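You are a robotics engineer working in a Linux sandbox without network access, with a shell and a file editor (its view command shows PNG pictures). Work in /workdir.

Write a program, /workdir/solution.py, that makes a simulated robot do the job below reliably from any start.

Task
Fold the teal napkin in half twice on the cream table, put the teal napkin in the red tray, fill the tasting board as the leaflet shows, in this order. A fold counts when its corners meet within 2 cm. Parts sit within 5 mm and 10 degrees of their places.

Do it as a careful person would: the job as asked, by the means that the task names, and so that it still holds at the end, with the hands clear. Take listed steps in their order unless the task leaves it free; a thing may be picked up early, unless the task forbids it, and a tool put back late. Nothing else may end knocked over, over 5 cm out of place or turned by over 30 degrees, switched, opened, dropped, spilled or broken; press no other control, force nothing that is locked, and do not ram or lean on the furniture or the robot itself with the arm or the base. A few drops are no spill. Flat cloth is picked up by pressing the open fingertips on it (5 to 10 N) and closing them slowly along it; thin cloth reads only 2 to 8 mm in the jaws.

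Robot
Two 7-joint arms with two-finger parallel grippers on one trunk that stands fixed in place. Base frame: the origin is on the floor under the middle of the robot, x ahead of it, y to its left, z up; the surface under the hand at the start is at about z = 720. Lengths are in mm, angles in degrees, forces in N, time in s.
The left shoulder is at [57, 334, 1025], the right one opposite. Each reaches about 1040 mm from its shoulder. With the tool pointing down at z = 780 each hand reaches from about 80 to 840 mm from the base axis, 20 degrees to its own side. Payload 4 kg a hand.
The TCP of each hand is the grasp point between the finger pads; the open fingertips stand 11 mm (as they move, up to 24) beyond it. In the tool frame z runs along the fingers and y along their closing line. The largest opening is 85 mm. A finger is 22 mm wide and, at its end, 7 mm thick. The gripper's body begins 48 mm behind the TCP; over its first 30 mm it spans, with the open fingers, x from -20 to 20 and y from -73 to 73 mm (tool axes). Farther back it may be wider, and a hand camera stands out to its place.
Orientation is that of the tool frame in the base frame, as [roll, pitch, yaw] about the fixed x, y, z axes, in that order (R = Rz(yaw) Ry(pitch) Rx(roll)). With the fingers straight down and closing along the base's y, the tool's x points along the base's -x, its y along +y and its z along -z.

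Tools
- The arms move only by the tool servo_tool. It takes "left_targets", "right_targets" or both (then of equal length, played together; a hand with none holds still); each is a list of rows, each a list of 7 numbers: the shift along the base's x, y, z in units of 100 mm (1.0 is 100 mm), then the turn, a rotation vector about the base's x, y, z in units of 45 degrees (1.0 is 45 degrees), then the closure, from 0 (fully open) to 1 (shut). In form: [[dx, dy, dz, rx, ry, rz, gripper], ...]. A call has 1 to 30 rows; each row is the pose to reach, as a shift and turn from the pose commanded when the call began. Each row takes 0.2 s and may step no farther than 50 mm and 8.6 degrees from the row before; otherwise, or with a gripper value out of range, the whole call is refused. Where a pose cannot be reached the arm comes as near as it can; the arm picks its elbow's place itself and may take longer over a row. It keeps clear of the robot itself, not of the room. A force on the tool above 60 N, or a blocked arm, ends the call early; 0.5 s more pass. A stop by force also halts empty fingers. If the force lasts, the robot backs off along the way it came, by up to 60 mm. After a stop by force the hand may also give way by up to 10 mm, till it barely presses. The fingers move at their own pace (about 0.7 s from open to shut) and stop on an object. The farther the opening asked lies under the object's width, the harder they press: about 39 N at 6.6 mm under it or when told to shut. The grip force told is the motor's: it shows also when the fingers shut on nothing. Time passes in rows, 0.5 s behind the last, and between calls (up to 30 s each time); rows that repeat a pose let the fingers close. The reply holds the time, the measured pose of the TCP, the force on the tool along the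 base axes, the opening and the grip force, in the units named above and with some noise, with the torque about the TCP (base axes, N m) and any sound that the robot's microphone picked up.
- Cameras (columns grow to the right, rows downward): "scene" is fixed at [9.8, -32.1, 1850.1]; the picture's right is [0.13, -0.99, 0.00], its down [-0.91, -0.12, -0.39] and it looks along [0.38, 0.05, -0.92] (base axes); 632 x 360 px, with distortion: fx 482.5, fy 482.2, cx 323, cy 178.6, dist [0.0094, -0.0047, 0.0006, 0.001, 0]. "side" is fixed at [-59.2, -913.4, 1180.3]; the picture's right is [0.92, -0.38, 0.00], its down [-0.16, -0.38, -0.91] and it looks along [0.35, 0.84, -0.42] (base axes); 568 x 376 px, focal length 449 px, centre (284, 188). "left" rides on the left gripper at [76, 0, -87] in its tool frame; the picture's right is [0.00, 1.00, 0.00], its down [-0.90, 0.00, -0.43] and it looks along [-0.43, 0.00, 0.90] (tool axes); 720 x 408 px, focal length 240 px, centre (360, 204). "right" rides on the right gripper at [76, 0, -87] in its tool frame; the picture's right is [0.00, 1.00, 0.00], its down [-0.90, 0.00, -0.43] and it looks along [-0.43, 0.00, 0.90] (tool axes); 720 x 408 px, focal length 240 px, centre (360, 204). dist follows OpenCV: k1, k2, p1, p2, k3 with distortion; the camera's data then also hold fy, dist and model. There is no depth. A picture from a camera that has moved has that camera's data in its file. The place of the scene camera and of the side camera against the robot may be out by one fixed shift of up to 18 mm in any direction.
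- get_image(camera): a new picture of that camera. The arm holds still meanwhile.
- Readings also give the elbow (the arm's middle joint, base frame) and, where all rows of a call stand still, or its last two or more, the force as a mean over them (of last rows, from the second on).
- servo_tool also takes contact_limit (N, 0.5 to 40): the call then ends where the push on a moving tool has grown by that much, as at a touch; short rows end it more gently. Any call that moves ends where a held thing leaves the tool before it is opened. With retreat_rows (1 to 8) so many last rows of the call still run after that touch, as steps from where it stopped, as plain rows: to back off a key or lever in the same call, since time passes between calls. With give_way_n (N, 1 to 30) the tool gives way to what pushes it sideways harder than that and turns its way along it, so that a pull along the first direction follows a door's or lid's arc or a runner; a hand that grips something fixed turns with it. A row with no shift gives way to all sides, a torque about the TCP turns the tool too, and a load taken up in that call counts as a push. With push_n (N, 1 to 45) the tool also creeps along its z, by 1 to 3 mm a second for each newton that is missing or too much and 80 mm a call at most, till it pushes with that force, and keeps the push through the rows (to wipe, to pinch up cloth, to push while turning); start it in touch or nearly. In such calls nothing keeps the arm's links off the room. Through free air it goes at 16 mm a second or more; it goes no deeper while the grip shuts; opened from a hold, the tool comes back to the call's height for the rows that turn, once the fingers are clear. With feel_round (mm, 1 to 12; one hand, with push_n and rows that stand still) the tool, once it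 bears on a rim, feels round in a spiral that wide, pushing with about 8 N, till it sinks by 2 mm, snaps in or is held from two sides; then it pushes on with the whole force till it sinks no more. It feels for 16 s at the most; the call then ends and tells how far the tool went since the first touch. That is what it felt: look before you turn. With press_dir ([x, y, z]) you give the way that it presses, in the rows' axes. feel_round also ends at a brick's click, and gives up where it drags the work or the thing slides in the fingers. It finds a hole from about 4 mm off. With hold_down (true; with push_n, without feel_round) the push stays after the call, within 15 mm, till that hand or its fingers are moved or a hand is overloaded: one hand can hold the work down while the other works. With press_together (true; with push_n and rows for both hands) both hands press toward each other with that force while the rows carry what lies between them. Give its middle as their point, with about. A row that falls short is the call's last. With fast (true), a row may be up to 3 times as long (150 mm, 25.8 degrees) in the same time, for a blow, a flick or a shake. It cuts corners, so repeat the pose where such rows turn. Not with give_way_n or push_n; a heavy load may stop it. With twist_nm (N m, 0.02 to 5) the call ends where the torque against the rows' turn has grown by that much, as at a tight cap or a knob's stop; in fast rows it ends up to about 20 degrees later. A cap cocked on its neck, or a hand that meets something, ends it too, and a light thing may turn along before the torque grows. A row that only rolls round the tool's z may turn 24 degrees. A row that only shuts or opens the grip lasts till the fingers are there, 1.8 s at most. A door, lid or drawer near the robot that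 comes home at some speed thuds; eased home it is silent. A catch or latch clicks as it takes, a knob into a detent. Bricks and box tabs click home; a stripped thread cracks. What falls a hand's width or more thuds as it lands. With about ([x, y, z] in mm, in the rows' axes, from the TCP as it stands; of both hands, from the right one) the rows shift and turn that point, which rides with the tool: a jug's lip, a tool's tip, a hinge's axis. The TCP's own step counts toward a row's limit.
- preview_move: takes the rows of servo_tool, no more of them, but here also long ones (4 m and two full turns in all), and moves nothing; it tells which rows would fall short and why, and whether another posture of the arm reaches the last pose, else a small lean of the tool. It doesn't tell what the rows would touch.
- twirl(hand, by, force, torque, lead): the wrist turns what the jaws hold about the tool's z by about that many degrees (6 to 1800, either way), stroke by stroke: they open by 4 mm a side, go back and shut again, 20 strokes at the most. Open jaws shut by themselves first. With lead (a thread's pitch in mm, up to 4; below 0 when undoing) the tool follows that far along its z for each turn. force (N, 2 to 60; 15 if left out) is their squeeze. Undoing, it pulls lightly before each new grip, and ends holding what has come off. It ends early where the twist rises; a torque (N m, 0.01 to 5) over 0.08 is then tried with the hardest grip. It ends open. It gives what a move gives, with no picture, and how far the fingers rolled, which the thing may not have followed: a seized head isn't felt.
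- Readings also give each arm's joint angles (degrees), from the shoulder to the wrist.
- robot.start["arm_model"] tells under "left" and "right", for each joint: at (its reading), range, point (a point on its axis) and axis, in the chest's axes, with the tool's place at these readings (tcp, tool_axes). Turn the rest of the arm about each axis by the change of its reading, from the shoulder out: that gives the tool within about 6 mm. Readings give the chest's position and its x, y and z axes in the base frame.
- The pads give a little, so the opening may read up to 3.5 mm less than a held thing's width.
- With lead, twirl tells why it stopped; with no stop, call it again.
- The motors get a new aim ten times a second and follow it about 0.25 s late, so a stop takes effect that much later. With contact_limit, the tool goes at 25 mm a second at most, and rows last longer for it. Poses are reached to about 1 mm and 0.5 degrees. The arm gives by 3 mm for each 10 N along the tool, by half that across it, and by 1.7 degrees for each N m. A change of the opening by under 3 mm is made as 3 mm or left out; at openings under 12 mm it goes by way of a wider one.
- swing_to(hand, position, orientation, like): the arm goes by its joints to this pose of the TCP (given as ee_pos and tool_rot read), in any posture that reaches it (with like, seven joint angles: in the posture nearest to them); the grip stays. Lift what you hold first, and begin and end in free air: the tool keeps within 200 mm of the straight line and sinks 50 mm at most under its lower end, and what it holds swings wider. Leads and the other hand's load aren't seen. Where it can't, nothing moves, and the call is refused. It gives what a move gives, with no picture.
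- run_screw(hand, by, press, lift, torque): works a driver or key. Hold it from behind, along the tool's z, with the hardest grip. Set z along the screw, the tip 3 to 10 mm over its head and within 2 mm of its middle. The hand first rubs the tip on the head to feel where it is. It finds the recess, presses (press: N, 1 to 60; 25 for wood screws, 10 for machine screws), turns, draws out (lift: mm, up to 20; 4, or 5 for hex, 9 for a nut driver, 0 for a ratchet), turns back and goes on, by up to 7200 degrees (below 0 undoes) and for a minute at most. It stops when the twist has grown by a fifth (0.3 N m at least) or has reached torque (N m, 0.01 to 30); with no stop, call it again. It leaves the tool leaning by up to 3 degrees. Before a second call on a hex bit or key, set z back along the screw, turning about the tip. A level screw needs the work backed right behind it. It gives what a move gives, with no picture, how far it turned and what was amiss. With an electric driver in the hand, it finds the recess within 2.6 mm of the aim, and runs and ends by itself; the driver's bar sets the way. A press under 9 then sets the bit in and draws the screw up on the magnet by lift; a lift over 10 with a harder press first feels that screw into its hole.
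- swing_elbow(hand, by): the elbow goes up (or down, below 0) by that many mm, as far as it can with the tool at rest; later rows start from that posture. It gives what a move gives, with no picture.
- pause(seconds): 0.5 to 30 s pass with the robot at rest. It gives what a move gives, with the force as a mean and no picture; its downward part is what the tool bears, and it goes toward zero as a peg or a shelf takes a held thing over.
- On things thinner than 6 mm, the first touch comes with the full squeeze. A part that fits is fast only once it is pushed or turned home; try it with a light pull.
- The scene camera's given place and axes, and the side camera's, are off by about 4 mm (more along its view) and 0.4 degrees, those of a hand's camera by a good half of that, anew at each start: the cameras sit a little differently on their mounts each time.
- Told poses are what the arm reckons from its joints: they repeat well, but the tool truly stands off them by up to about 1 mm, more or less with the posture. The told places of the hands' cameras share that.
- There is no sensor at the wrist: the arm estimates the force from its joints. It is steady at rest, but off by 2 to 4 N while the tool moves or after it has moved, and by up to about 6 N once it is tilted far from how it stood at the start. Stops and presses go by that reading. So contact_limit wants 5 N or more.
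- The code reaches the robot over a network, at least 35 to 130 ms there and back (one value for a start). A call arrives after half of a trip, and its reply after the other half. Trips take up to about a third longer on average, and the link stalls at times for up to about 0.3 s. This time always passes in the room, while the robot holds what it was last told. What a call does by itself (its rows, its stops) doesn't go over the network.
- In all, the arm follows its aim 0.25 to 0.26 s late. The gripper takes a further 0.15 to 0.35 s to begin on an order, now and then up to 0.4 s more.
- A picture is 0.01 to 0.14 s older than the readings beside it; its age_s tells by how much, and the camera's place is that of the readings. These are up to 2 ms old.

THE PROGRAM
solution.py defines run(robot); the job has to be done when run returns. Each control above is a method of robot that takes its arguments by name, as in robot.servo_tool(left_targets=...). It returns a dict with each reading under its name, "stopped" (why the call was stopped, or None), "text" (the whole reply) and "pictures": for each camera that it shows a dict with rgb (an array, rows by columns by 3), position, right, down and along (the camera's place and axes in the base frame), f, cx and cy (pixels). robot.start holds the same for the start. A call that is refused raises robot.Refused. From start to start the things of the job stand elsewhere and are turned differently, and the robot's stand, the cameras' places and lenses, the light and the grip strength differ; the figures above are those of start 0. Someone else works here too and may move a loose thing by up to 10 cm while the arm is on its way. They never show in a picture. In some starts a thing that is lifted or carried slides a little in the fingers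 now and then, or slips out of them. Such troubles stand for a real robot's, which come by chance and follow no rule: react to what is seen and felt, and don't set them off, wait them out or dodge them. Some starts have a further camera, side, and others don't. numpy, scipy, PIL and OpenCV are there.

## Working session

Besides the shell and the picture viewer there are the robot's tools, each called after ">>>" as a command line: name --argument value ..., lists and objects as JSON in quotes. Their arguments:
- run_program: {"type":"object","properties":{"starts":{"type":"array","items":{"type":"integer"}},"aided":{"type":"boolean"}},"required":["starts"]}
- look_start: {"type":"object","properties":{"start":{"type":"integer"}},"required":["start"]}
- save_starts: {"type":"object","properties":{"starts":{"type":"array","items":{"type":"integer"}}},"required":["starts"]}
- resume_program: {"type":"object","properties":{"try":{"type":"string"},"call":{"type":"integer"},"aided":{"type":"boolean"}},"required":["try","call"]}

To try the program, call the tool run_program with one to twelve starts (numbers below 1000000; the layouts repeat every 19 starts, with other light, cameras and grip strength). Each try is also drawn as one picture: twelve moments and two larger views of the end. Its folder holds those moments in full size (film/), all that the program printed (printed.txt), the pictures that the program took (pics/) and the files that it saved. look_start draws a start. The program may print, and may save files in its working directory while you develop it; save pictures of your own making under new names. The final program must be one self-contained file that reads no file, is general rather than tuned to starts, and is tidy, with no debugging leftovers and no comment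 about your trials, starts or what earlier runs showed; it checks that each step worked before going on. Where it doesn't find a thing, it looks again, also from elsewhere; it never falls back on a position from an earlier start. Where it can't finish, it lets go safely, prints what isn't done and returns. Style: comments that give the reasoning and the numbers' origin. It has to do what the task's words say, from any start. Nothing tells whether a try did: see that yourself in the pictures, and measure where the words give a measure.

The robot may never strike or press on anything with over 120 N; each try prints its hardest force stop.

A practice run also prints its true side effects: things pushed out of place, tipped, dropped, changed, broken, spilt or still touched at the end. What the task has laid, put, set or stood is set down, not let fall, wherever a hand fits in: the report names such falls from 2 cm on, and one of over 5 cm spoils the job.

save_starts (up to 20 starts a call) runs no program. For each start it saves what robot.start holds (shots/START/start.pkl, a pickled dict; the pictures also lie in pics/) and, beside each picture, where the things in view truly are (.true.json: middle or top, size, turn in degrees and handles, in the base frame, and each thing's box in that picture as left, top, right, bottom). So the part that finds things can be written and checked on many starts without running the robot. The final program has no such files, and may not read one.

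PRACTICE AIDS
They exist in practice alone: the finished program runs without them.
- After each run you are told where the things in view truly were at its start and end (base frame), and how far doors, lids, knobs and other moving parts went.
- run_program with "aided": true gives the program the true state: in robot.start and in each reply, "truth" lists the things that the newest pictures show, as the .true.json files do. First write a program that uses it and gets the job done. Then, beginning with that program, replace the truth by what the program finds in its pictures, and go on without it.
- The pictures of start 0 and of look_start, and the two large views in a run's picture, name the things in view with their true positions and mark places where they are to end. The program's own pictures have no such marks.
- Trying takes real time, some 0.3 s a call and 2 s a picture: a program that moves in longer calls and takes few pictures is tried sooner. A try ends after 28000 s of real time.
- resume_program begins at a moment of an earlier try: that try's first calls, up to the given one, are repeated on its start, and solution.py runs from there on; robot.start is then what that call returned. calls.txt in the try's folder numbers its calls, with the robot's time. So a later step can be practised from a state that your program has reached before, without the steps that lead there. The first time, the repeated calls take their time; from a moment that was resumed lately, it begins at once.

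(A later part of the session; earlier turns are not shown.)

```bash
cd /workdir && cat src/b_room.py src/c_find.py
```

```text
# -------------------------------------------------------------------- room

TABLE = 720.0        # height of the table top
TIP = 24.0           # fingertips beyond the TCP at openings under 40 mm
FLAVOURS = ("vanilla", "strawberry", "chocolate")   # the leaflet's order, from left to right


class Box:
    """An upright prism on the table: a turned rectangle, its outline grown by `radius`, `height` mm tall."""

    def __init__(self, centre, yaw, size, height, radius=0.0):
        self.centre, self.yaw, self.size = np.array(centre[:2], float), float(yaw), np.array(size, float)
        self.height, self.radius = height, radius

    @property
    def axes(self):
        return np.array([heading(self.yaw), heading(self.yaw + 90)])

    def place(self, local):
        return self.centre + np.asarray(local, float) @ self.axes

    def local(self, xy):
        return (np.asarray(xy, float)[..., :2] - self.centre) @ self.axes.T

    def corners(self):
        return self.place(np.array([[-1, -1], [1, -1], [1, 1], [-1, 1]]) * self.size / 2)

    def distance(self, points):
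        """From places (x, y) to the footprint, below 0 inside it; from places (x, y, z) to the solid."""
        points = np.asarray(points, float)
        over = np.abs(self.local(points)) - self.size / 2
        flat = np.linalg.norm(np.maximum(over, 0), axis=-1) + np.minimum(over.max(-1), 0) - self.radius
        if points.shape[-1] == 2:
            return flat
        above = points[..., 2] - TABLE - self.height
        return np.where(above > 0, np.hypot(np.maximum(flat, 0), above), np.maximum(flat, above))


def hand_balls(pose):
    """Balls (centres, radii) that enclose a hand, with its camera and wrist."""
    half, reach = pose.opening / 2, tip_reach(pose.opening)
    balls = [(0, 0, z, 48) for z in (-100, -150, -200, -250, -310)]
    balls += [(76, 0, -87, 27), (55, 25, -195, 36), (55, -25, -195, 36), (-55, 0, -140, 25)]
    for side in (1, -1):
        balls += [(x, side * (half + 3.5), reach - z, 5) for x in (-6, 6) for z in (5, 15, 25)]
        balls += [(0, side * (half + 12), reach - 45, 15), (0, side * (0.5 * half + 33), reach - 65, 17),
                  (0, side * (0.2 * half + 46), -68, 20)]
    balls = np.array(balls, float)
    return pose.p + balls[:, :3] @ pose.axes.T, balls[:, 3]


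def hands_gap(one, other):
    (p, r), (q, s) = hand_balls(one), hand_balls(other)
    return float(np.min(np.linalg.norm(p[:, None] - q, axis=2) - r[:, None] - s))


class Room:
    """What is known to stand on the table."""

    def __init__(self):
        self.table = None
        self.things = {}            # name: Box
        self.slots = dict(SLOTS)    # the pegs that are still in the rack

    @property
    def near_edge(self):
        """The x of the table's edge on the robot's side."""
        return self.table.corners()[0, 0]

    def solids(self, without=()):
        solids = []
        for name, box in self.things.items():
            if name == "leaflet":
                # It leans back, so it is taken as a flight of steps.
                for i in range(8):
                    step = Box(box.place([box.size[0] * i / 16, 0]), box.yaw, box.size * [1 - i / 8, 1], 0)
                    step.height = box.height * (i + 1) / 8
                    solids.append(step)
            elif name not in without:
                solids.append(box)
        return solids

    def gap(self, points, without=()):
        return np.min([np.full(np.shape(points)[:-1], 999.0)] + [box.distance(points) for box in self.solids(without)], axis=0)

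    def hand_gap(self, pose, without=()):
        centres, radii = hand_balls(pose)
        wall = self.table.corners()[1, 0] - centres[:, 0]
        return float(np.min(np.minimum(self.gap(centres, without), wall) - radii))


class Job:
    """The arms, the room, and the moves that need both."""

    def __init__(self, arms, room):
        self.arms, self.room = arms, room

    def leaning(self, hand, point, beyond, yaw, opening, level=False):
        """The pose that has `point` on its axis, `beyond` mm past the TCP, and leans only as far as reach needs.

        With `level` it leans about the closing line alone, so that both fingertips stay equally high.
        """
        way = unit(self.arms.overreach(hand, Pose(point + beyond * UP, yaw))[:2])
        if level:
            way = heading(yaw) * np.sign(heading(yaw) @ way)
        for degrees in range(0, 46, 3):
            pose = Pose(point, yaw, way * degrees, opening)
            pose.p = point - beyond * pose.axes[:, 2]
            if self.arms.reaches(hand, pose):
                break
        return pose

    def fingertips_at(self, hand, point, yaw, opening, level=False):
        return self.leaning(hand, point, TIP, yaw, opening, level)

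    def in_reach(self, hand, pose):
        """The pose, leaning about its fingertips if the arm could not reach it otherwise."""
        if self.arms.reaches(hand, pose):
            return pose
        return self.fingertips_at(hand, pose.p + TIP * pose.axes[:, 2], pose.yaw, pose.opening)

    def camera_over(self, hand, xy, height, yaw):
        """A pose whose camera is `height` above the table and has xy in the middle of what the fingers leave free."""
        # The camera is 76 mm to the side of the TCP and 87 mm above it; that middle is 9 degrees off the tool's axis.
        return self.leaning(hand, at(xy + (76 - 0.15 * height) * heading(yaw), TABLE), height - 87, yaw, FULL_OPEN)

    def gap(self, hand, pose, without=()):
        """A pose's clearance from the room and, less a margin, from the other hand."""
        return min(self.room.hand_gap(pose, without), hands_gap(pose, self.arms.pose(OTHER[hand])) - 20)

    def travel(self, hand, goal, below=0.0, load_radius=0.0, without=(), step=45.0):
        """Goes up, across and down to `goal`, high enough for the hand and for a load `below` mm under the TCP."""
        now = self.arms.pose(hand)
        start, end = now.but(p=at(now.p, 0), opening=goal.opening), goal.but(p=at(goal.p, 0))
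        way = [start.towards(end, t) for t in np.linspace(0, 1, 25)]
        centres, radii = map(np.concatenate, zip(*map(hand_balls, way)))
        centres = np.concatenate([centres, [pose.p - below * UP for pose in way]])
        radii = np.concatenate([radii, np.full(len(way), load_radius)])
        height = max(now.p[2], goal.p[2])
        while height < 1080 and np.min(self.room.gap(centres + height * UP, without) - radii) < 15:
            height += 10
        start, end = (pose.shifted(height * UP) for pose in (start, end))
        start, end = (pose.shifted(-self.arms.overreach(hand, pose)) for pose in (start, end))
        self.go({hand: [start, end, goal]}, step=step)

    def go(self, ways, **options):
        stopped = self.arms.move(ways, **options)
        if stopped:
            raise Setback(stopped)

    @staticmethod
    def retry(action, recover, times=3):
        for left in reversed(range(times)):
            try:
                return action()
            except Setback as why:
                dbg.log('SETBACK', why)  #D
                recover()
                if not left:
                    raise

    def lift(self, hand):
        """Opens a hand a little and takes it straight up, out of whatever it was at."""
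        now = self.arms.pose(hand).but(opening=min(max(self.arms.width(hand) + 15, self.arms.opening[hand]), FULL_OPEN))
        self.arms.move({hand: now}, rest=2)
        self.arms.move({hand: now.shifted(70 * UP)}, step=25)

    def straighten(self, hand):
        """Brings an arm that is in free air to its usual posture, with the elbow up."""
        side = 1 if hand == "left" else -1
        self.arms.call("swing_to", hand=hand, position=[340, side * 400 - 70, 1050], orientation=[180, 0, -90 * side],
                       like=[0, 20, -10, 90, 5, 70, 80])
        self.arms.unwrap_yaw(hand)

    def view(self, hand, xy, height, yaw):
        self.travel(hand, self.camera_over(hand, xy, height, yaw))
        return self.arms.picture(hand)

    def park(self, hand):
        """Takes a hand up and to its own side, out of the other arm's way and of its camera's view."""
        side = 1 if hand == "left" else -1
        goal = Pose([340, side * 400 - 70, 1050], side * 90)
        if norm(self.arms.pose(hand).p - goal.p) > 20:
            self.travel(hand, goal)


# ------------------------------------------------------------------ models
# A model lists groups of points, in the thing's own axes and from the table up, with the shade that each group shows.
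# The sizes were measured in pictures of the parts.

BOARD_TOP, TASTER_TOP, RACK_TOP, RACK_FLOOR = 20.0, 59.0, 29.0, 7.0
WELLS = dict(zip(FLAVOURS, [(-8, 88), (-8, 8), (-8, -72)]))
HOLES = {(30, 108): "number", (30, 54): "spoon", (30, -26): "spoon", (30, -106): "spoon"}
PEGS = {   # length, thickness between the jaws, width, and the radii of the stem and of its hole
    "number": (88, 9, 28, 4.0, 5.0), "spoon": (88, 6, 18, 3.0, 3.9), "wafer": (70, 10, 10, 5.0, 5.5)}
SLOTS = {y: kind for y, kind in zip(range(-120, 121, 40), ["number"] + 3 * ["spoon"] + 3 * ["wafer"])}
SHAPES = {   # footprint, height and rounding
    "table": ((610, 1290), 0, 0), "board": ((96, 245), BOARD_TOP, 0), "rack": ((50, 275), 95, 0),
    "leaflet": ((193, 420), 265, 0), "tray": ((210, 210), 20, 10), **{name: ((0, 0), 60, 25) for name in FLAVOURS},
}


def lattice(xs, ys, zs):
    return np.array([(x, y, z) for x in xs for y in ys for z in zs], float)


def rings(centres, radii, z, count=8):
    return np.array([at(np.add(centre, r * heading(360 * i / count + 20 * r)), z)
                     for centre in centres for r in radii for i in range(count)])


def frames(size, offsets, z, count=4):
    """Points along a rectangle's edges, moved outwards by each of the offsets."""
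    (a, b), along = np.divide(size, 2), np.linspace(-0.8, 0.8, count)
    return np.concatenate([points for d in offsets
                           for points in (lattice((-a - d, a + d), b * along, [z]), lattice(a * along, (-b - d, b + d), [z]))])


def peg_points(kind, place, foot):
    """Points on a peg that stands at `place` with its foot at that height."""
    across, heights = {"number": ((-11, 11), (62, 72, 85)), "spoon": ((-5, 0, 5), (66, 75, 84)),
                       "wafer": ((-2, 2), (42, 50, 58, 66))}[kind]
    return lattice([place[0]], np.add(place[1], across), np.add(foot, heights))


def model(name, slots=SLOTS):
    size = SHAPES[name][0]
    if name == "table":
        def near(insets):
            return lattice(np.subtract(insets, size[0] / 2), np.linspace(-600, 600, 21), [0])
        return [("edge", near((-1, 1))), ("not edge", near((5, 10, 25))), ("vanilla", near((3, 10, 25))),
                ("edge", frames(size, (-6, 0, 6), 0, 16)), ("not edge", frames(size, (-20,), 0, 12))]
    if name == "board":
        return [("wood", frames(size, (-1.5, -4, -12), BOARD_TOP)), ("not wood", frames(size, (2, 7, 16), BOARD_TOP))]
    if name == "tray":
        return [("red", frames((230, 230), (-1.5, -4, -12, -40), 20)), ("not red", frames((230, 230), (1.5, 4, 12), 20))]
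    if name == "leaflet":
        def face(ys):
            return np.array([(193 * (t - 0.5), y, 265 * t) for t in np.linspace(0.02, 0.5, 10) for y in ys])
        return [("edge", face((-212, -208))), ("white", face((-204, -200))), ("not edge", face((-202,))),
                ("edge", lattice((-98, -95), np.linspace(-200, 200, 20), [0]))]
    if name == "rack":
        pegs = [(kind, np.concatenate([peg_points(kind, (0, y), RACK_FLOOR) for y in slots if slots[y] == kind]))
                for kind in sorted(set(slots.values()))]
        rim = np.arange(-130, 131, 20)
        return pegs + [("white", lattice((-22, -14, 14, 22), rim, [RACK_TOP])), ("not white", lattice((-40,), rim, [0])),
                       ("not white", np.concatenate([rings([(0, y) for y in SLOTS], [1.5], RACK_TOP, 3)]))]
    return [("dark", rings([(0, 0)], (1.5, 3.5), TASTER_TOP, 4)), (name, rings([(0, 0)], (10, 14), TASTER_TOP - 5)),
            ("edge", rings([(0, 0)], (24,), 33, 16)), ("not edge", rings([(0, 0)], (12,), TASTER_TOP - 5))]


def rate(views, groups, centres, yaw):
    """How well a model fits the views at each of the centres: the geometric mean of its groups' fits."""
    rating = np.ones(len(centres))
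    for shade, points in groups:
        turned = np.column_stack([Box((0, 0), yaw, (0, 0), 0).place(points[:, :2]), TABLE + points[:, 2]])
        places = np.column_stack([centres, np.zeros(len(centres))])[:, None] + turned
        fit, seen = sum(view.sample(places, np.dstack([view.shade(shade), view.clear])).sum(1) for view in views).T
        rating *= fit / np.maximum(seen, 0.4 * len(points)) + 0.01   # a group that is mostly hidden proves little
    return rating ** (1 / len(groups))


def match(views, name, centre, reach, yaw=0.0, turn=0.0, slots=SLOTS, allowed=None):
    """The best placing of a thing within `reach` (along x and y) of a centre and `turn` of a yaw, and its rating."""
    groups, (size, height, radius) = model(name, slots), SHAPES[name]
    step, reach = (12.0 if name in ("board", "tray") else 4.0), np.ones(2) * reach
    swing = np.degrees(step / max(norm(size) / 2, 1))
    while True:
        xs, ys = (step * np.arange(-n, n + 1) for n in np.ceil(reach / step))
        centres = np.asarray(centre, float)[:2] + np.stack(np.meshgrid(xs, ys), -1).reshape(-1, 2)
        yaws = yaw + swing * np.arange(-np.ceil(turn / swing), np.ceil(turn / swing) + 1)
        ratings = np.array([rate(views, groups, centres, angle) for angle in yaws]) * (allowed(centres) if allowed else 1)
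        i, j = np.unravel_index(np.argmax(ratings), ratings.shape)
        centre, yaw = centres[j], yaws[i]
        if step < 0.6:
            return Box(centre, yaw, size, height, radius), float(ratings[i, j])
        reach, turn, step, swing = np.full(2, 1.3 * step), 1.3 * swing * (turn > 0), step / 3, swing / 3


class Scout:
    """Finds things with the hands' cameras and keeps the room up to date."""

    SURE = {"table": 0.5, "leaflet": 0.4, "board": 0.7, "tray": 0.7, "rack": 0.65, **dict.fromkeys(FLAVOURS, 0.5)}
    TURN = {"board": 20, "rack": 20, "tray": 45}

    def __init__(self, job):
        self.job, self.arms, self.room = job, job.arms, job.room

    def spot(self, name, views, centre, reach, turn=None):
        """Notes where a thing is if the views show it within reach of a centre; tells whether they do."""
        room = self.room

        def free(centres):   # the leaflet has pictures of tasters, and the rack has dark spots
            others = [room.things[other] for other in ("leaflet", "rack") if other in room.things]
            return np.all([box.distance(centres) > 12 for box in others] + [room.table.distance(centres) < -12], axis=0)

        box, rating = match(views, name, centre, reach, room.things[name].yaw if name in room.things else 0.0,
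                            self.TURN.get(name, 0) if turn is None else turn, room.slots, free if name in FLAVOURS else None)
        dbg.found(name, box, rating)  #D
        if rating > self.SURE[name]:
            room.things[name] = box
        return rating > self.SURE[name]

    def search(self, name, centre=None):
        """Looks for a thing round the place where it should be: from two sides, then from higher up and farther."""
        hand = "right" if name == "tray" else "left"
        centre = self.room.things[name].centre if centre is None else centre
        self.job.park(OTHER[hand])
        for height, yaw, aside, reach in ((330, 180, 60, 130), (450, 90, 90, 250), (450, 180, 200, 380)):
            yaw = yaw if hand == "left" else -yaw
            views = [self.job.view(hand, centre + side * aside * perp(heading(yaw)), height, yaw) for side in (1, -1)]
            if self.spot(name, views, centre, reach):
                return
        raise GiveUp(f"the {name} is not to be seen")

    def confirm(self, name, view):
        """Finds a thing more exactly in a close view, which also shows whether someone has moved it."""
        box = self.room.things[name]
        if not self.spot(name, [view], box.centre, 8, min(self.TURN.get(name, 0), 2)):
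            self.search(name)
            raise Setback(f"the {name} was not where it had been")
        return self.room.things[name]

    def survey(self):
        """Finds everything; gives the middle of the napkin. The first views are from above the tallest things."""
        arms, room, views = self.arms, self.room, {hand: [] for hand in HANDS}
        self.job.straighten("left")
        for left, right in ((330, -400), (130, -230)):
            self.job.go({"left": Pose([400, left, 1050], 90), "right": Pose([450, right, 1050], -90)}, step=45)
            for hand in HANDS:
                views[hand].append(arms.picture(hand))
        everywhere = views["left"] + views["right"]
        room.table, rating = match(everywhere, "table", (580, -75), 180)
        dbg.found("table", room.table, rating)  #D
        if rating < self.SURE["table"]:
            raise GiveUp("the table is not to be seen")
        for name, hand, local, reach in (("leaflet", "left", (190, 380), (50, 120)), ("board", "left", (-100, 300), (170, 250)),
                                         ("rack", "left", (40, 300), (130, 200)), ("tray", "right", (0, -300), (200, 250))):
            if not self.spot(name, views[hand], room.table.place(local), reach):
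                self.search(name, room.table.place(local))
        self.calibrate("right", "tray", 400)
        self.calibrate("left", "board", 215)
        between = (room.things["board"].centre + room.things["rack"].centre) / 2
        close = [self.job.view("left", between + [0, y], 360, 180) for y in (110, -130)]
        for name in FLAVOURS:
            if not self.spot(name, close, between, (230, 380)):
                self.search(name, between)
        return max((Outline(view, room) for view in everywhere + close), key=lambda outline: outline.area * (1 + outline.whole))

    def sightings(self, name, view):
        """Pairs of a place on a thing, in its own axes, and where the view shows it."""
        box = self.confirm(name, view)
        if name == "tray":
            return [((0, 0), at(box.centre, TABLE + box.height))]
        seen = [(local, view.hole(at(box.place(local), TABLE + BOARD_TOP), PEGS[kind][4])) for local, kind in HOLES.items()]
        return [(local, place) for local, place in seen if place is not None]

    def calibrate(self, hand, name, height):
        """Finds how far a camera sits off its told place: that error turns with the hand, while a thing stays put."""
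        yaws = (25, 205) if hand == "left" else (-90, -270)
        seen = []
        for yaw in yaws:
            view = self.job.view(hand, self.room.things[name].centre, height, yaw)
            seen += [(view, local, place) for local, place in self.sightings(name, view)]
        # The unknowns are the thing's shift and turn, and the camera's shift; a slight pull to 0 settles what is not seen.
        box, rows, errors = self.room.things[name], [0.05 * np.eye(6)], [np.zeros(6)]
        for view, local, place in seen:
            ray, arm = place - view.position, box.place(local) - box.centre
            moves = view.axes[:, :2] - np.outer(view.axes[:, 2], ray[:2] / ray[2])
            rows.append(np.column_stack([np.eye(2), perp(arm) / 100, -moves.T]))
            errors.append(place[:2] - box.place(local))
        fit = np.linalg.lstsq(np.concatenate(rows), np.concatenate(errors), rcond=None)[0]
        box.centre, box.yaw = box.centre + fit[:2], box.yaw + np.degrees(fit[2] / 100)
        self.arms.lens[hand] += fit[3:]
        dbg.log('lens', hand, fit[3:].round(1), len(seen), np.abs(np.concatenate(rows) @ fit - np.concatenate(errors))[6:].max().round(1)); dbg.found(name, box, 9)  #D
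```

```bash
cd /workdir && cat src/d_outline.py src/e_cloth.py
```

```text
# ------------------------------------------------------------------ napkin

SIDE = 310.0          # the napkin's edge
STAND = (150.0, 740.0)   # x and z of the front edge of the robot's own stand
PINCH_FORCE = 8.0     # within the 5 to 10 N that pick cloth up
PINCH_OPENING = 46.0  # flat cloth needs this much room between the fingers to buckle into a ridge
HEM_DEPTH = 15.0      # pinch this far in from a hem: half a finger's width and 4 mm
FREE_CORNER = (33.0, PINCH_OPENING)   # depth along the bisector and opening at which both fingertips stand on cloth
HEAP_CORNER = (18.0, 34.0)            # the same for a corner of the heap, where other layers begin close behind it
LOOP = 22.0           # height of the loop in which the cloth lies at a fold


class Corner:
    """A convex corner of an outline, with the direction and straight length of each of its two legs."""

    def __init__(self, p, legs, lengths):
        self.p, self.legs, self.lengths = p, legs, lengths
        self.inward = unit(legs[0] + legs[1])
        self.angle = float(np.degrees(np.arccos(np.clip(legs[0] @ legs[1], -1, 1))))

    def misses(self, xy):
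        """By how many degrees the better leg misses a place."""
        way = unit(xy[:2] - self.p)
        return float(np.degrees(np.arccos(np.clip(max(leg @ way for leg in self.legs), -1, 1))))


class Outline:
    """The napkin as seen from above in one picture, taken as lying at height z."""

    def __init__(self, view, room, z=TABLE + 1):
        self.corners, self.points, self.area, self.whole = [], np.zeros((0, 2)), 0.0, False
        seen = view.clear > 0
        if "rack" in room.things:   # the spoons are teal too, and so are their pictures on the leaflet
            seen &= ~view.covered_by(room.things["rack"]) & ~view.covered_by(room.things["leaflet"], slanted=True)
        # Traced at three times the picture's size, the edge is good to a fraction of a pixel.
        teal = np.where(seen, view.teal - 0.15 * (view.logs[..., 1] < np.log(55)), 0)   # black is noisy
        large = cv2.resize(teal.astype(np.float32), None, fx=3, fy=3, interpolation=cv2.INTER_LINEAR)
        mask = cv2.morphologyEx((large > 0.24).astype(np.uint8), cv2.MORPH_OPEN, np.ones((5, 5)))
        mask = cv2.morphologyEx(mask, cv2.MORPH_CLOSE, np.ones((5, 5)))
        contour = max(cv2.findContours(mask, cv2.RETR_EXTERNAL, cv2.CHAIN_APPROX_NONE)[0], key=cv2.contourArea, default=None)
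        if contour is None or cv2.contourArea(contour) < 9 * 250:
            return
        pixels = (contour[:, 0] - 1) / 3
        places = ndimage.gaussian_filter1d(view.on_plane(pixels, z), 1.5, axis=0, mode="wrap")
        # At a spacing of 1 mm an index is a length.
        run = np.concatenate([[0], np.cumsum(np.linalg.norm(np.diff(places, axis=0), axis=1))])
        along = np.arange(0, min(run[-1], 4000))
        self.points = np.stack([np.interp(along, run, places[:, k]) for k in (0, 1)], 1)
        inside = ndimage.binary_erosion(seen, iterations=3)[tuple(np.round(pixels[:, ::-1]).astype(int).T)]
        self.real = np.interp(along, run, inside) > 0.99   # False where the view ends rather than the napkin
        moments = cv2.moments(self.points.astype(np.float32))
        self.area, self.whole = moments["m00"], bool(self.real.all())
        self.centre = np.array([moments["m10"], moments["m01"]]) / self.area
        self._find_corners()

    def _find_corners(self, leg=20):
        points, count = self.points, len(self.points)
        back, ahead = np.roll(points, leg, 0) - points, np.roll(points, -leg, 0) - points
        winding = np.sign(np.sum(points[:, 0] * np.roll(points[:, 1], -1) - points[:, 1] * np.roll(points[:, 0], -1)))
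        cross = winding * (ahead[:, 0] * back[:, 1] - ahead[:, 1] * back[:, 0])
        angle = np.degrees(np.arctan2(cross, np.sum(ahead * back, 1))) % 360
        lowest = ndimage.minimum_filter1d(angle + 1e-6 * np.arange(count), leg + 1, mode="wrap")
        for i in np.flatnonzero((angle < 140) & (angle + 1e-6 * np.arange(count) <= lowest)):
            if not self.real[np.arange(i - leg, i + leg) % count].all():
                continue
            lines, lengths = [], []
            for way in (1, -1):
                run = points[(i + way * np.arange(min(330, count // 2))) % count]
                length = 20
                while length + 5 < len(run) and self.line(run[4:length + 5])[2] < 1.8 + length / 70:
                    length += 5
                lines.append(self.line(run[4:min(length, 45)]))
                lengths.append(norm(run[min(length, len(run) - 1)] - run[0]))
            (p, u, _), (q, v, _) = lines
            crossing = p + u * ((q - p) @ perp(v)) / (u @ perp(v)) if abs(u @ perp(v)) > 0.2 else points[i]
            self.corners.append(Corner(crossing if norm(crossing - points[i]) < 8 else points[i], (u, v), lengths))

    @staticmethod
    def line(run):
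        """Middle, direction and largest deviation of the line through a run of points."""
        middle = run.mean(0)
        way = np.linalg.svd(run - middle, full_matrices=False)[2][0]
        way = way * np.sign(way @ (run[-1] - run[0]))
        return middle, way, float(np.abs((run - middle) @ perp(way)).max())

    def corner_near(self, xy, within):
        near = [c for c in self.corners if norm(c.p - xy) < within]
        return min(near, key=lambda c: norm(c.p - xy) + 0.2 * abs(c.angle - 90), default=None)

    def rectangle(self):
        """The smallest rectangle round the outline."""
        centre, size, yaw = cv2.minAreaRect(self.points.astype(np.float32))
        return Box(centre, yaw, size, 0)

    def square(self, yaw):
        """If the napkin lies flat, its corners: near right, far right, far left, near left as seen along `yaw`."""
        box = self.rectangle()
        box = Box(box.centre, yaw + wrap(box.yaw - yaw, 90), (SIDE, SIDE), 0)
        corners = [self.corner_near(p, 32) for p in box.corners()]
        if None in corners or not self.whole or self.area < 0.87 * SIDE ** 2:
            return None
        sides = [norm(a.p - b.p) for a, b in zip(corners, corners[1:] + corners[:1])]
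        return corners if min(sides) > SIDE - 22 and max(c.angle for c in corners) < 108 else None

    def edge_towards(self, inside, way):
        """Where the ray from a place inside the outline leaves it."""
        offsets = self.points - inside
        on_ray = offsets[(np.abs(offsets @ perp(way)) < 6) & (offsets @ way > 0)]
        return inside + way * np.median(on_ray @ way)


class Cloth:
    """Looks at the napkin, pinches it, and trails it over the table."""

    def __init__(self, job, centre):
        self.job, self.arms, self.room = job, job.arms, job.room
        self.centre = centre   # where the napkin was last seen or laid
        self.body = {}         # for each grip: the bearing in which the cloth leaves it, less the hand's yaw
        self.grip = {}         # for each grip on a corner: its depth and opening

    def outline(self, hand, z=TABLE + 1):
        return Outline(self.arms.picture(hand), self.room, z)

    def look(self, height=480.0, yaw=-90.0, z=TABLE + 1):
        """The whole outline, from the right hand's camera."""
        self.job.park("left")
        for attempt in range(4):
            outline = Outline(self.job.view("right", self.centre, height + 50 * attempt, yaw), self.room, z)
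            if outline.area:
                moved, self.centre = norm(outline.centre - self.centre), outline.centre
                if outline.whole and (moved < 60 or attempt):
                    break
        if not outline.area:
            raise GiveUp("the napkin is not to be seen")
        dbg.cloth('look', outline)  #D
        return outline

    def pinch_pose(self, hand, xy, ridge, opening=PINCH_OPENING, turn=0.0):
        """The hand's pose for a ridge at xy along the bearing `ridge`, with room to turn by `turn` afterwards.

        It leans, about the closing line, only where it could not reach or would come too near to something.
        """
        options = []
        for half in (0, 180):
            yaw = self.arms.allowed_yaw(hand, xy, ridge + half)
            strain = max(abs(yaw + t - self.arms.middle_yaw(hand, xy)) for t in (0, turn))
            for lean in range(-36, 37, 3):
                pose = Pose(at(xy, TABLE + 11 * np.sin(np.radians(abs(lean)))), yaw, lean * heading(yaw), opening)
                pose.p -= tip_reach(opening) * pose.axes[:, 2]
                if self.arms.reaches(hand, pose) and self.job.gap(hand, pose) > 2:
                    cost = max(strain - 120, 0) + 3 * max(12 - self.job.gap(hand, pose), 0) + abs(lean)
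                    options.append((cost + 0.03 * abs(yaw - self.arms.yaw[hand]), pose))
        if not options:
            raise Setback("no hand can get at the napkin there")
        return min(options, key=lambda option: option[0])[1]

    def touch(self, hand, pose):
        """Sets the fingertips down on the cloth; gives the pose in which they bear on it."""
        self.job.go({hand: pose.shifted(9 * UP)}, step=30)
        self.arms.move({hand: pose.shifted(-8 * UP)}, step=4, contact_limit=5)
        return self.arms.pose(hand)

    def press(self, hand, poses):
        self.arms.play({hand: poses}, push_n=PINCH_FORCE, press_dir=[0, 0, -1])

    def pinch(self, hand, pose, body):
        """Presses the open fingertips on the cloth and shuts them slowly along it; tells whether they hold a ridge."""
        now = self.touch(hand, pose)
        self.press(hand, [now.but(opening=pose.opening * part) for part in (1, 0.85, 0.7, 0.5, 0.3, 0.15, 0, 0)])
        self.job.go({hand: self.arms.pose(hand).shifted(6 * UP)}, step=3)
        self.body[hand] = body - pose.yaw
        dbg.log('  pinch', hand, now.p, round(now.yaw), now.lean.round(), 'op', pose.opening, 'w', self.arms.width(hand), self.arms.squeeze(hand))  #D
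        if self.arms.width(hand) > 1.05:   # two layers read 1.5 to 2 mm; less is only a fringe
            return True
        self.job.go({hand: [self.arms.pose(hand).but(opening=pose.opening), pose.shifted(40 * UP)]}, step=15)
        return False

    def pinch_at(self, hand, pose, body):
        """Pinches at a place on a hem, a little deeper in and wider each time that it fails."""
        for attempt in range(3):
            if self.pinch(hand, pose.shifted(at(3 * attempt * heading(body), 0)).but(opening=pose.opening + 5 * attempt), body):
                return
        raise Setback("the fingers shut on no cloth")

    def take_corner(self, hand, corner, grip=FREE_CORNER, turn=0.0):
        """Finds a corner again from close by and pinches a ridge along its bisector, which leaves no crease in a hem."""
        for depth, opening in (grip, FREE_CORNER, np.add(FREE_CORNER, (6, 10))):
            pose = self.pinch_pose(hand, corner.p + depth * corner.inward, bearing(corner.inward), opening, turn)
            self.job.travel(hand, pose.shifted(100 * UP))
            corner = self.outline(hand).corner_near(corner.p, 30)
            if corner is None:
                raise Setback("the napkin's corner is no longer where it was")
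            body, self.grip[hand] = bearing(corner.inward), (depth, opening)
            if self.pinch(hand, self.pinch_pose(hand, corner.p + depth * corner.inward, body, opening, turn), body):
                return
        raise Setback("the fingers shut on no cloth")

    def iron(self, hand, pose, opening=PINCH_OPENING + 14):
        """A pinch in reverse: opening under pressure, the fingertips draw a ridge or a crease flat."""
        now = self.touch(hand, pose.but(opening=0.0))
        self.press(hand, [now.but(opening=opening * part) for part in (0, 0.2, 0.4, 0.6, 0.8, 1, 1, 1)])
        now = self.arms.pose(hand)
        self.job.go({hand: [now.shifted(10 * UP), now.shifted(50 * UP)]}, step=14)

    def holds(self, hand):
        """Empty jaws shut to nothing."""
        return self.arms.opening[hand] < 1 and self.arms.width(hand) > 0.45

    def tips(self, hand):
        pose = self.arms.pose(hand)
        return pose.p + TIP * pose.axes[:, 2]

    def carry(self, ways, **options):
        stopped = self.arms.move(ways, **options)
        if stopped or not all(self.holds(hand) for hand in ways):
            raise Setback(stopped or "the napkin slipped from the fingers")

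    def held_at(self, hand, point, body):
        """The pose with the fingertips at `point` and the cloth leaving them along the bearing `body`."""
        middle = self.arms.middle_yaw(hand, point)
        yaw = np.clip(self.arms.allowed_yaw(hand, point, body - self.body[hand]), middle - 155, middle + 155)
        return self.job.fingertips_at(hand, point, yaw, 0.0)

    def over_table(self, longest, shortest, low):
        """A course for `trail` that lays cloth of a length between the two given down on the table.

        The lower end first brushes the table over a shallow ramp, which turns it backwards; then the hands sink a
        little less than they advance, which keeps the cloth taut.
        """
        run = 15 + 1.1 * (shortest - 46 - low)
        return [(run + 2 * (longest - shortest + 48), longest + 8), (run, shortest - 40), (15, low + 6), (0, low)]

    def over_edge(self, length, x, low):
        """A course for `trail` that dips the cloth beyond the table's near edge and draws it over that edge up to x.

        The table is too slippery to turn back a tip that touches down pointing forwards, but the edge always does.
        """
        edge = self.room.near_edge
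        dip = x - max(edge - 40, (edge + STAND[0]) / 2)
        return [(dip, length + STAND[1] - TABLE + 20), (dip, length - 75), (x - edge - 45, 85), (15, low + 12), (0, low)]

    def trail(self, ends, way, course):
        """Lifts the napkin until it hangs free, then lays it down behind hands that go along `way`.

        `ends` holds each hand's last pose; `course` lists how far back from there, and how high, the fingertips are.
        """
        arms, hands = self.arms, list(ends)
        last = {hand: pose.p + TIP * pose.axes[:, 2] for hand, pose in ends.items()}

        def pose(hand, point, like):
            return self.job.in_reach(hand, like.but(p=point - TIP * like.axes[:, 2]))

        def on_course(hand, back, height):
            return pose(hand, at(last[hand][:2] - back * way, max(TABLE + height, last[hand][2])), ends[hand].but(lean=upright[hand]))

        # Up over the cloth's own middle, so that it sweeps nothing; then across, two hands swinging round each other.
        upright = {hand: end.lean * (abs(unit(end.lean) @ way) < 0.5) for hand, end in ends.items()}
        now = {hand: self.tips(hand) for hand in hands}
        first = {hand: last[hand][:2] - course[0][0] * way for hand in hands}
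        here, there = (np.mean([points[hand][:2] for hand in hands], axis=0) for points in (now, first))
        over, top = (here + self.centre) / 2, TABLE + course[0][1] + 20
        ways = {}
        for hand in hands:
            start, arm, final = arms.pose(hand), now[hand][:2] - here, first[hand] - there
            ways[hand] = [start.shifted(25 * UP), pose(hand, at(over + arm, max(top, now[hand][2] + 25)), start)]
            for t in (1 / 3, 2 / 3, 1):
                side = heading(bearing(arm) + t * wrap(bearing(final) - bearing(arm))) * (norm(arm) + t * (norm(final) - norm(arm)))
                like = start.towards(ends[hand].but(lean=upright[hand]), t)
                ways[hand].append(pose(hand, at(over + t * (there - over) + side, top), like))
        self.carry({hand: poses[:1] for hand, poses in ways.items()}, step=10)
        self.carry({hand: poses[1:] for hand, poses in ways.items()}, step=30, rest=4)
        dbg.truth('hang', 'scene')  #D
        # Reach may ask for another lean halfway along a leg than at its ends.
        points = [np.array(a) + t * (np.array(b) - a) for a, b in zip(course, course[1:]) for t in (0, 0.5)]
        self.carry({hand: [on_course(hand, *point) for point in points] + [ends[hand]] for hand in hands}, step=22)
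        self.centre = np.mean([point[:2] for point in last.values()], axis=0) - way * course[0][1] / 2

    def let_go(self, wipes):
        """Opens the fingers and wipes each pair away by its vector, which lays the ridge over instead of hooking it."""
        now = {hand: self.arms.pose(hand).but(opening=40.0) for hand in wipes}
        self.arms.move(now, rest=2)
        self.arms.move({hand: [pose.shifted(at(wipes[hand], 0)), pose.shifted(at(1.2 * wipes[hand], 70))]
                        for hand, pose in now.items()}, step=14)

    def floor(self, xy):
        """The lowest height at which opening fingertips stay clear of what stands at xy."""
        return max([TABLE + 6] + [TABLE + box.height + 8 for box in self.room.solids() if box.distance(np.array(xy[:2])) < 40])

    def put_down(self, over):
        """Lets go of whatever the hands still hold; if it hangs, they first lay it down by the place `over`."""
        holding = [hand for hand in HANDS if self.holds(hand)]
        for hand in set(HANDS) - set(holding):
            if self.arms.opening[hand] < 30:
                self.let_go({hand: np.zeros(2)})
            self.job.park(hand)
        if holding:
            now = {hand: self.tips(hand) for hand in holding}
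            if max(point[2] for point in now.values()) > TABLE + 70:
                shift, ways = over - np.mean(list(now.values()), axis=0)[:2], {}
                for hand, point in now.items():
                    end, yaw = point[:2] + shift, self.arms.pose(hand).yaw
                    ways[hand] = [self.job.fingertips_at(hand, p, yaw, 0.0)
                                  for p in (point + 30 * UP, at(end, point[2] + 30), at(end, self.floor(end) + 25))]
                self.arms.move(ways, step=25)
                self.centre = over
            self.let_go({hand: np.zeros(2) for hand in holding})
```

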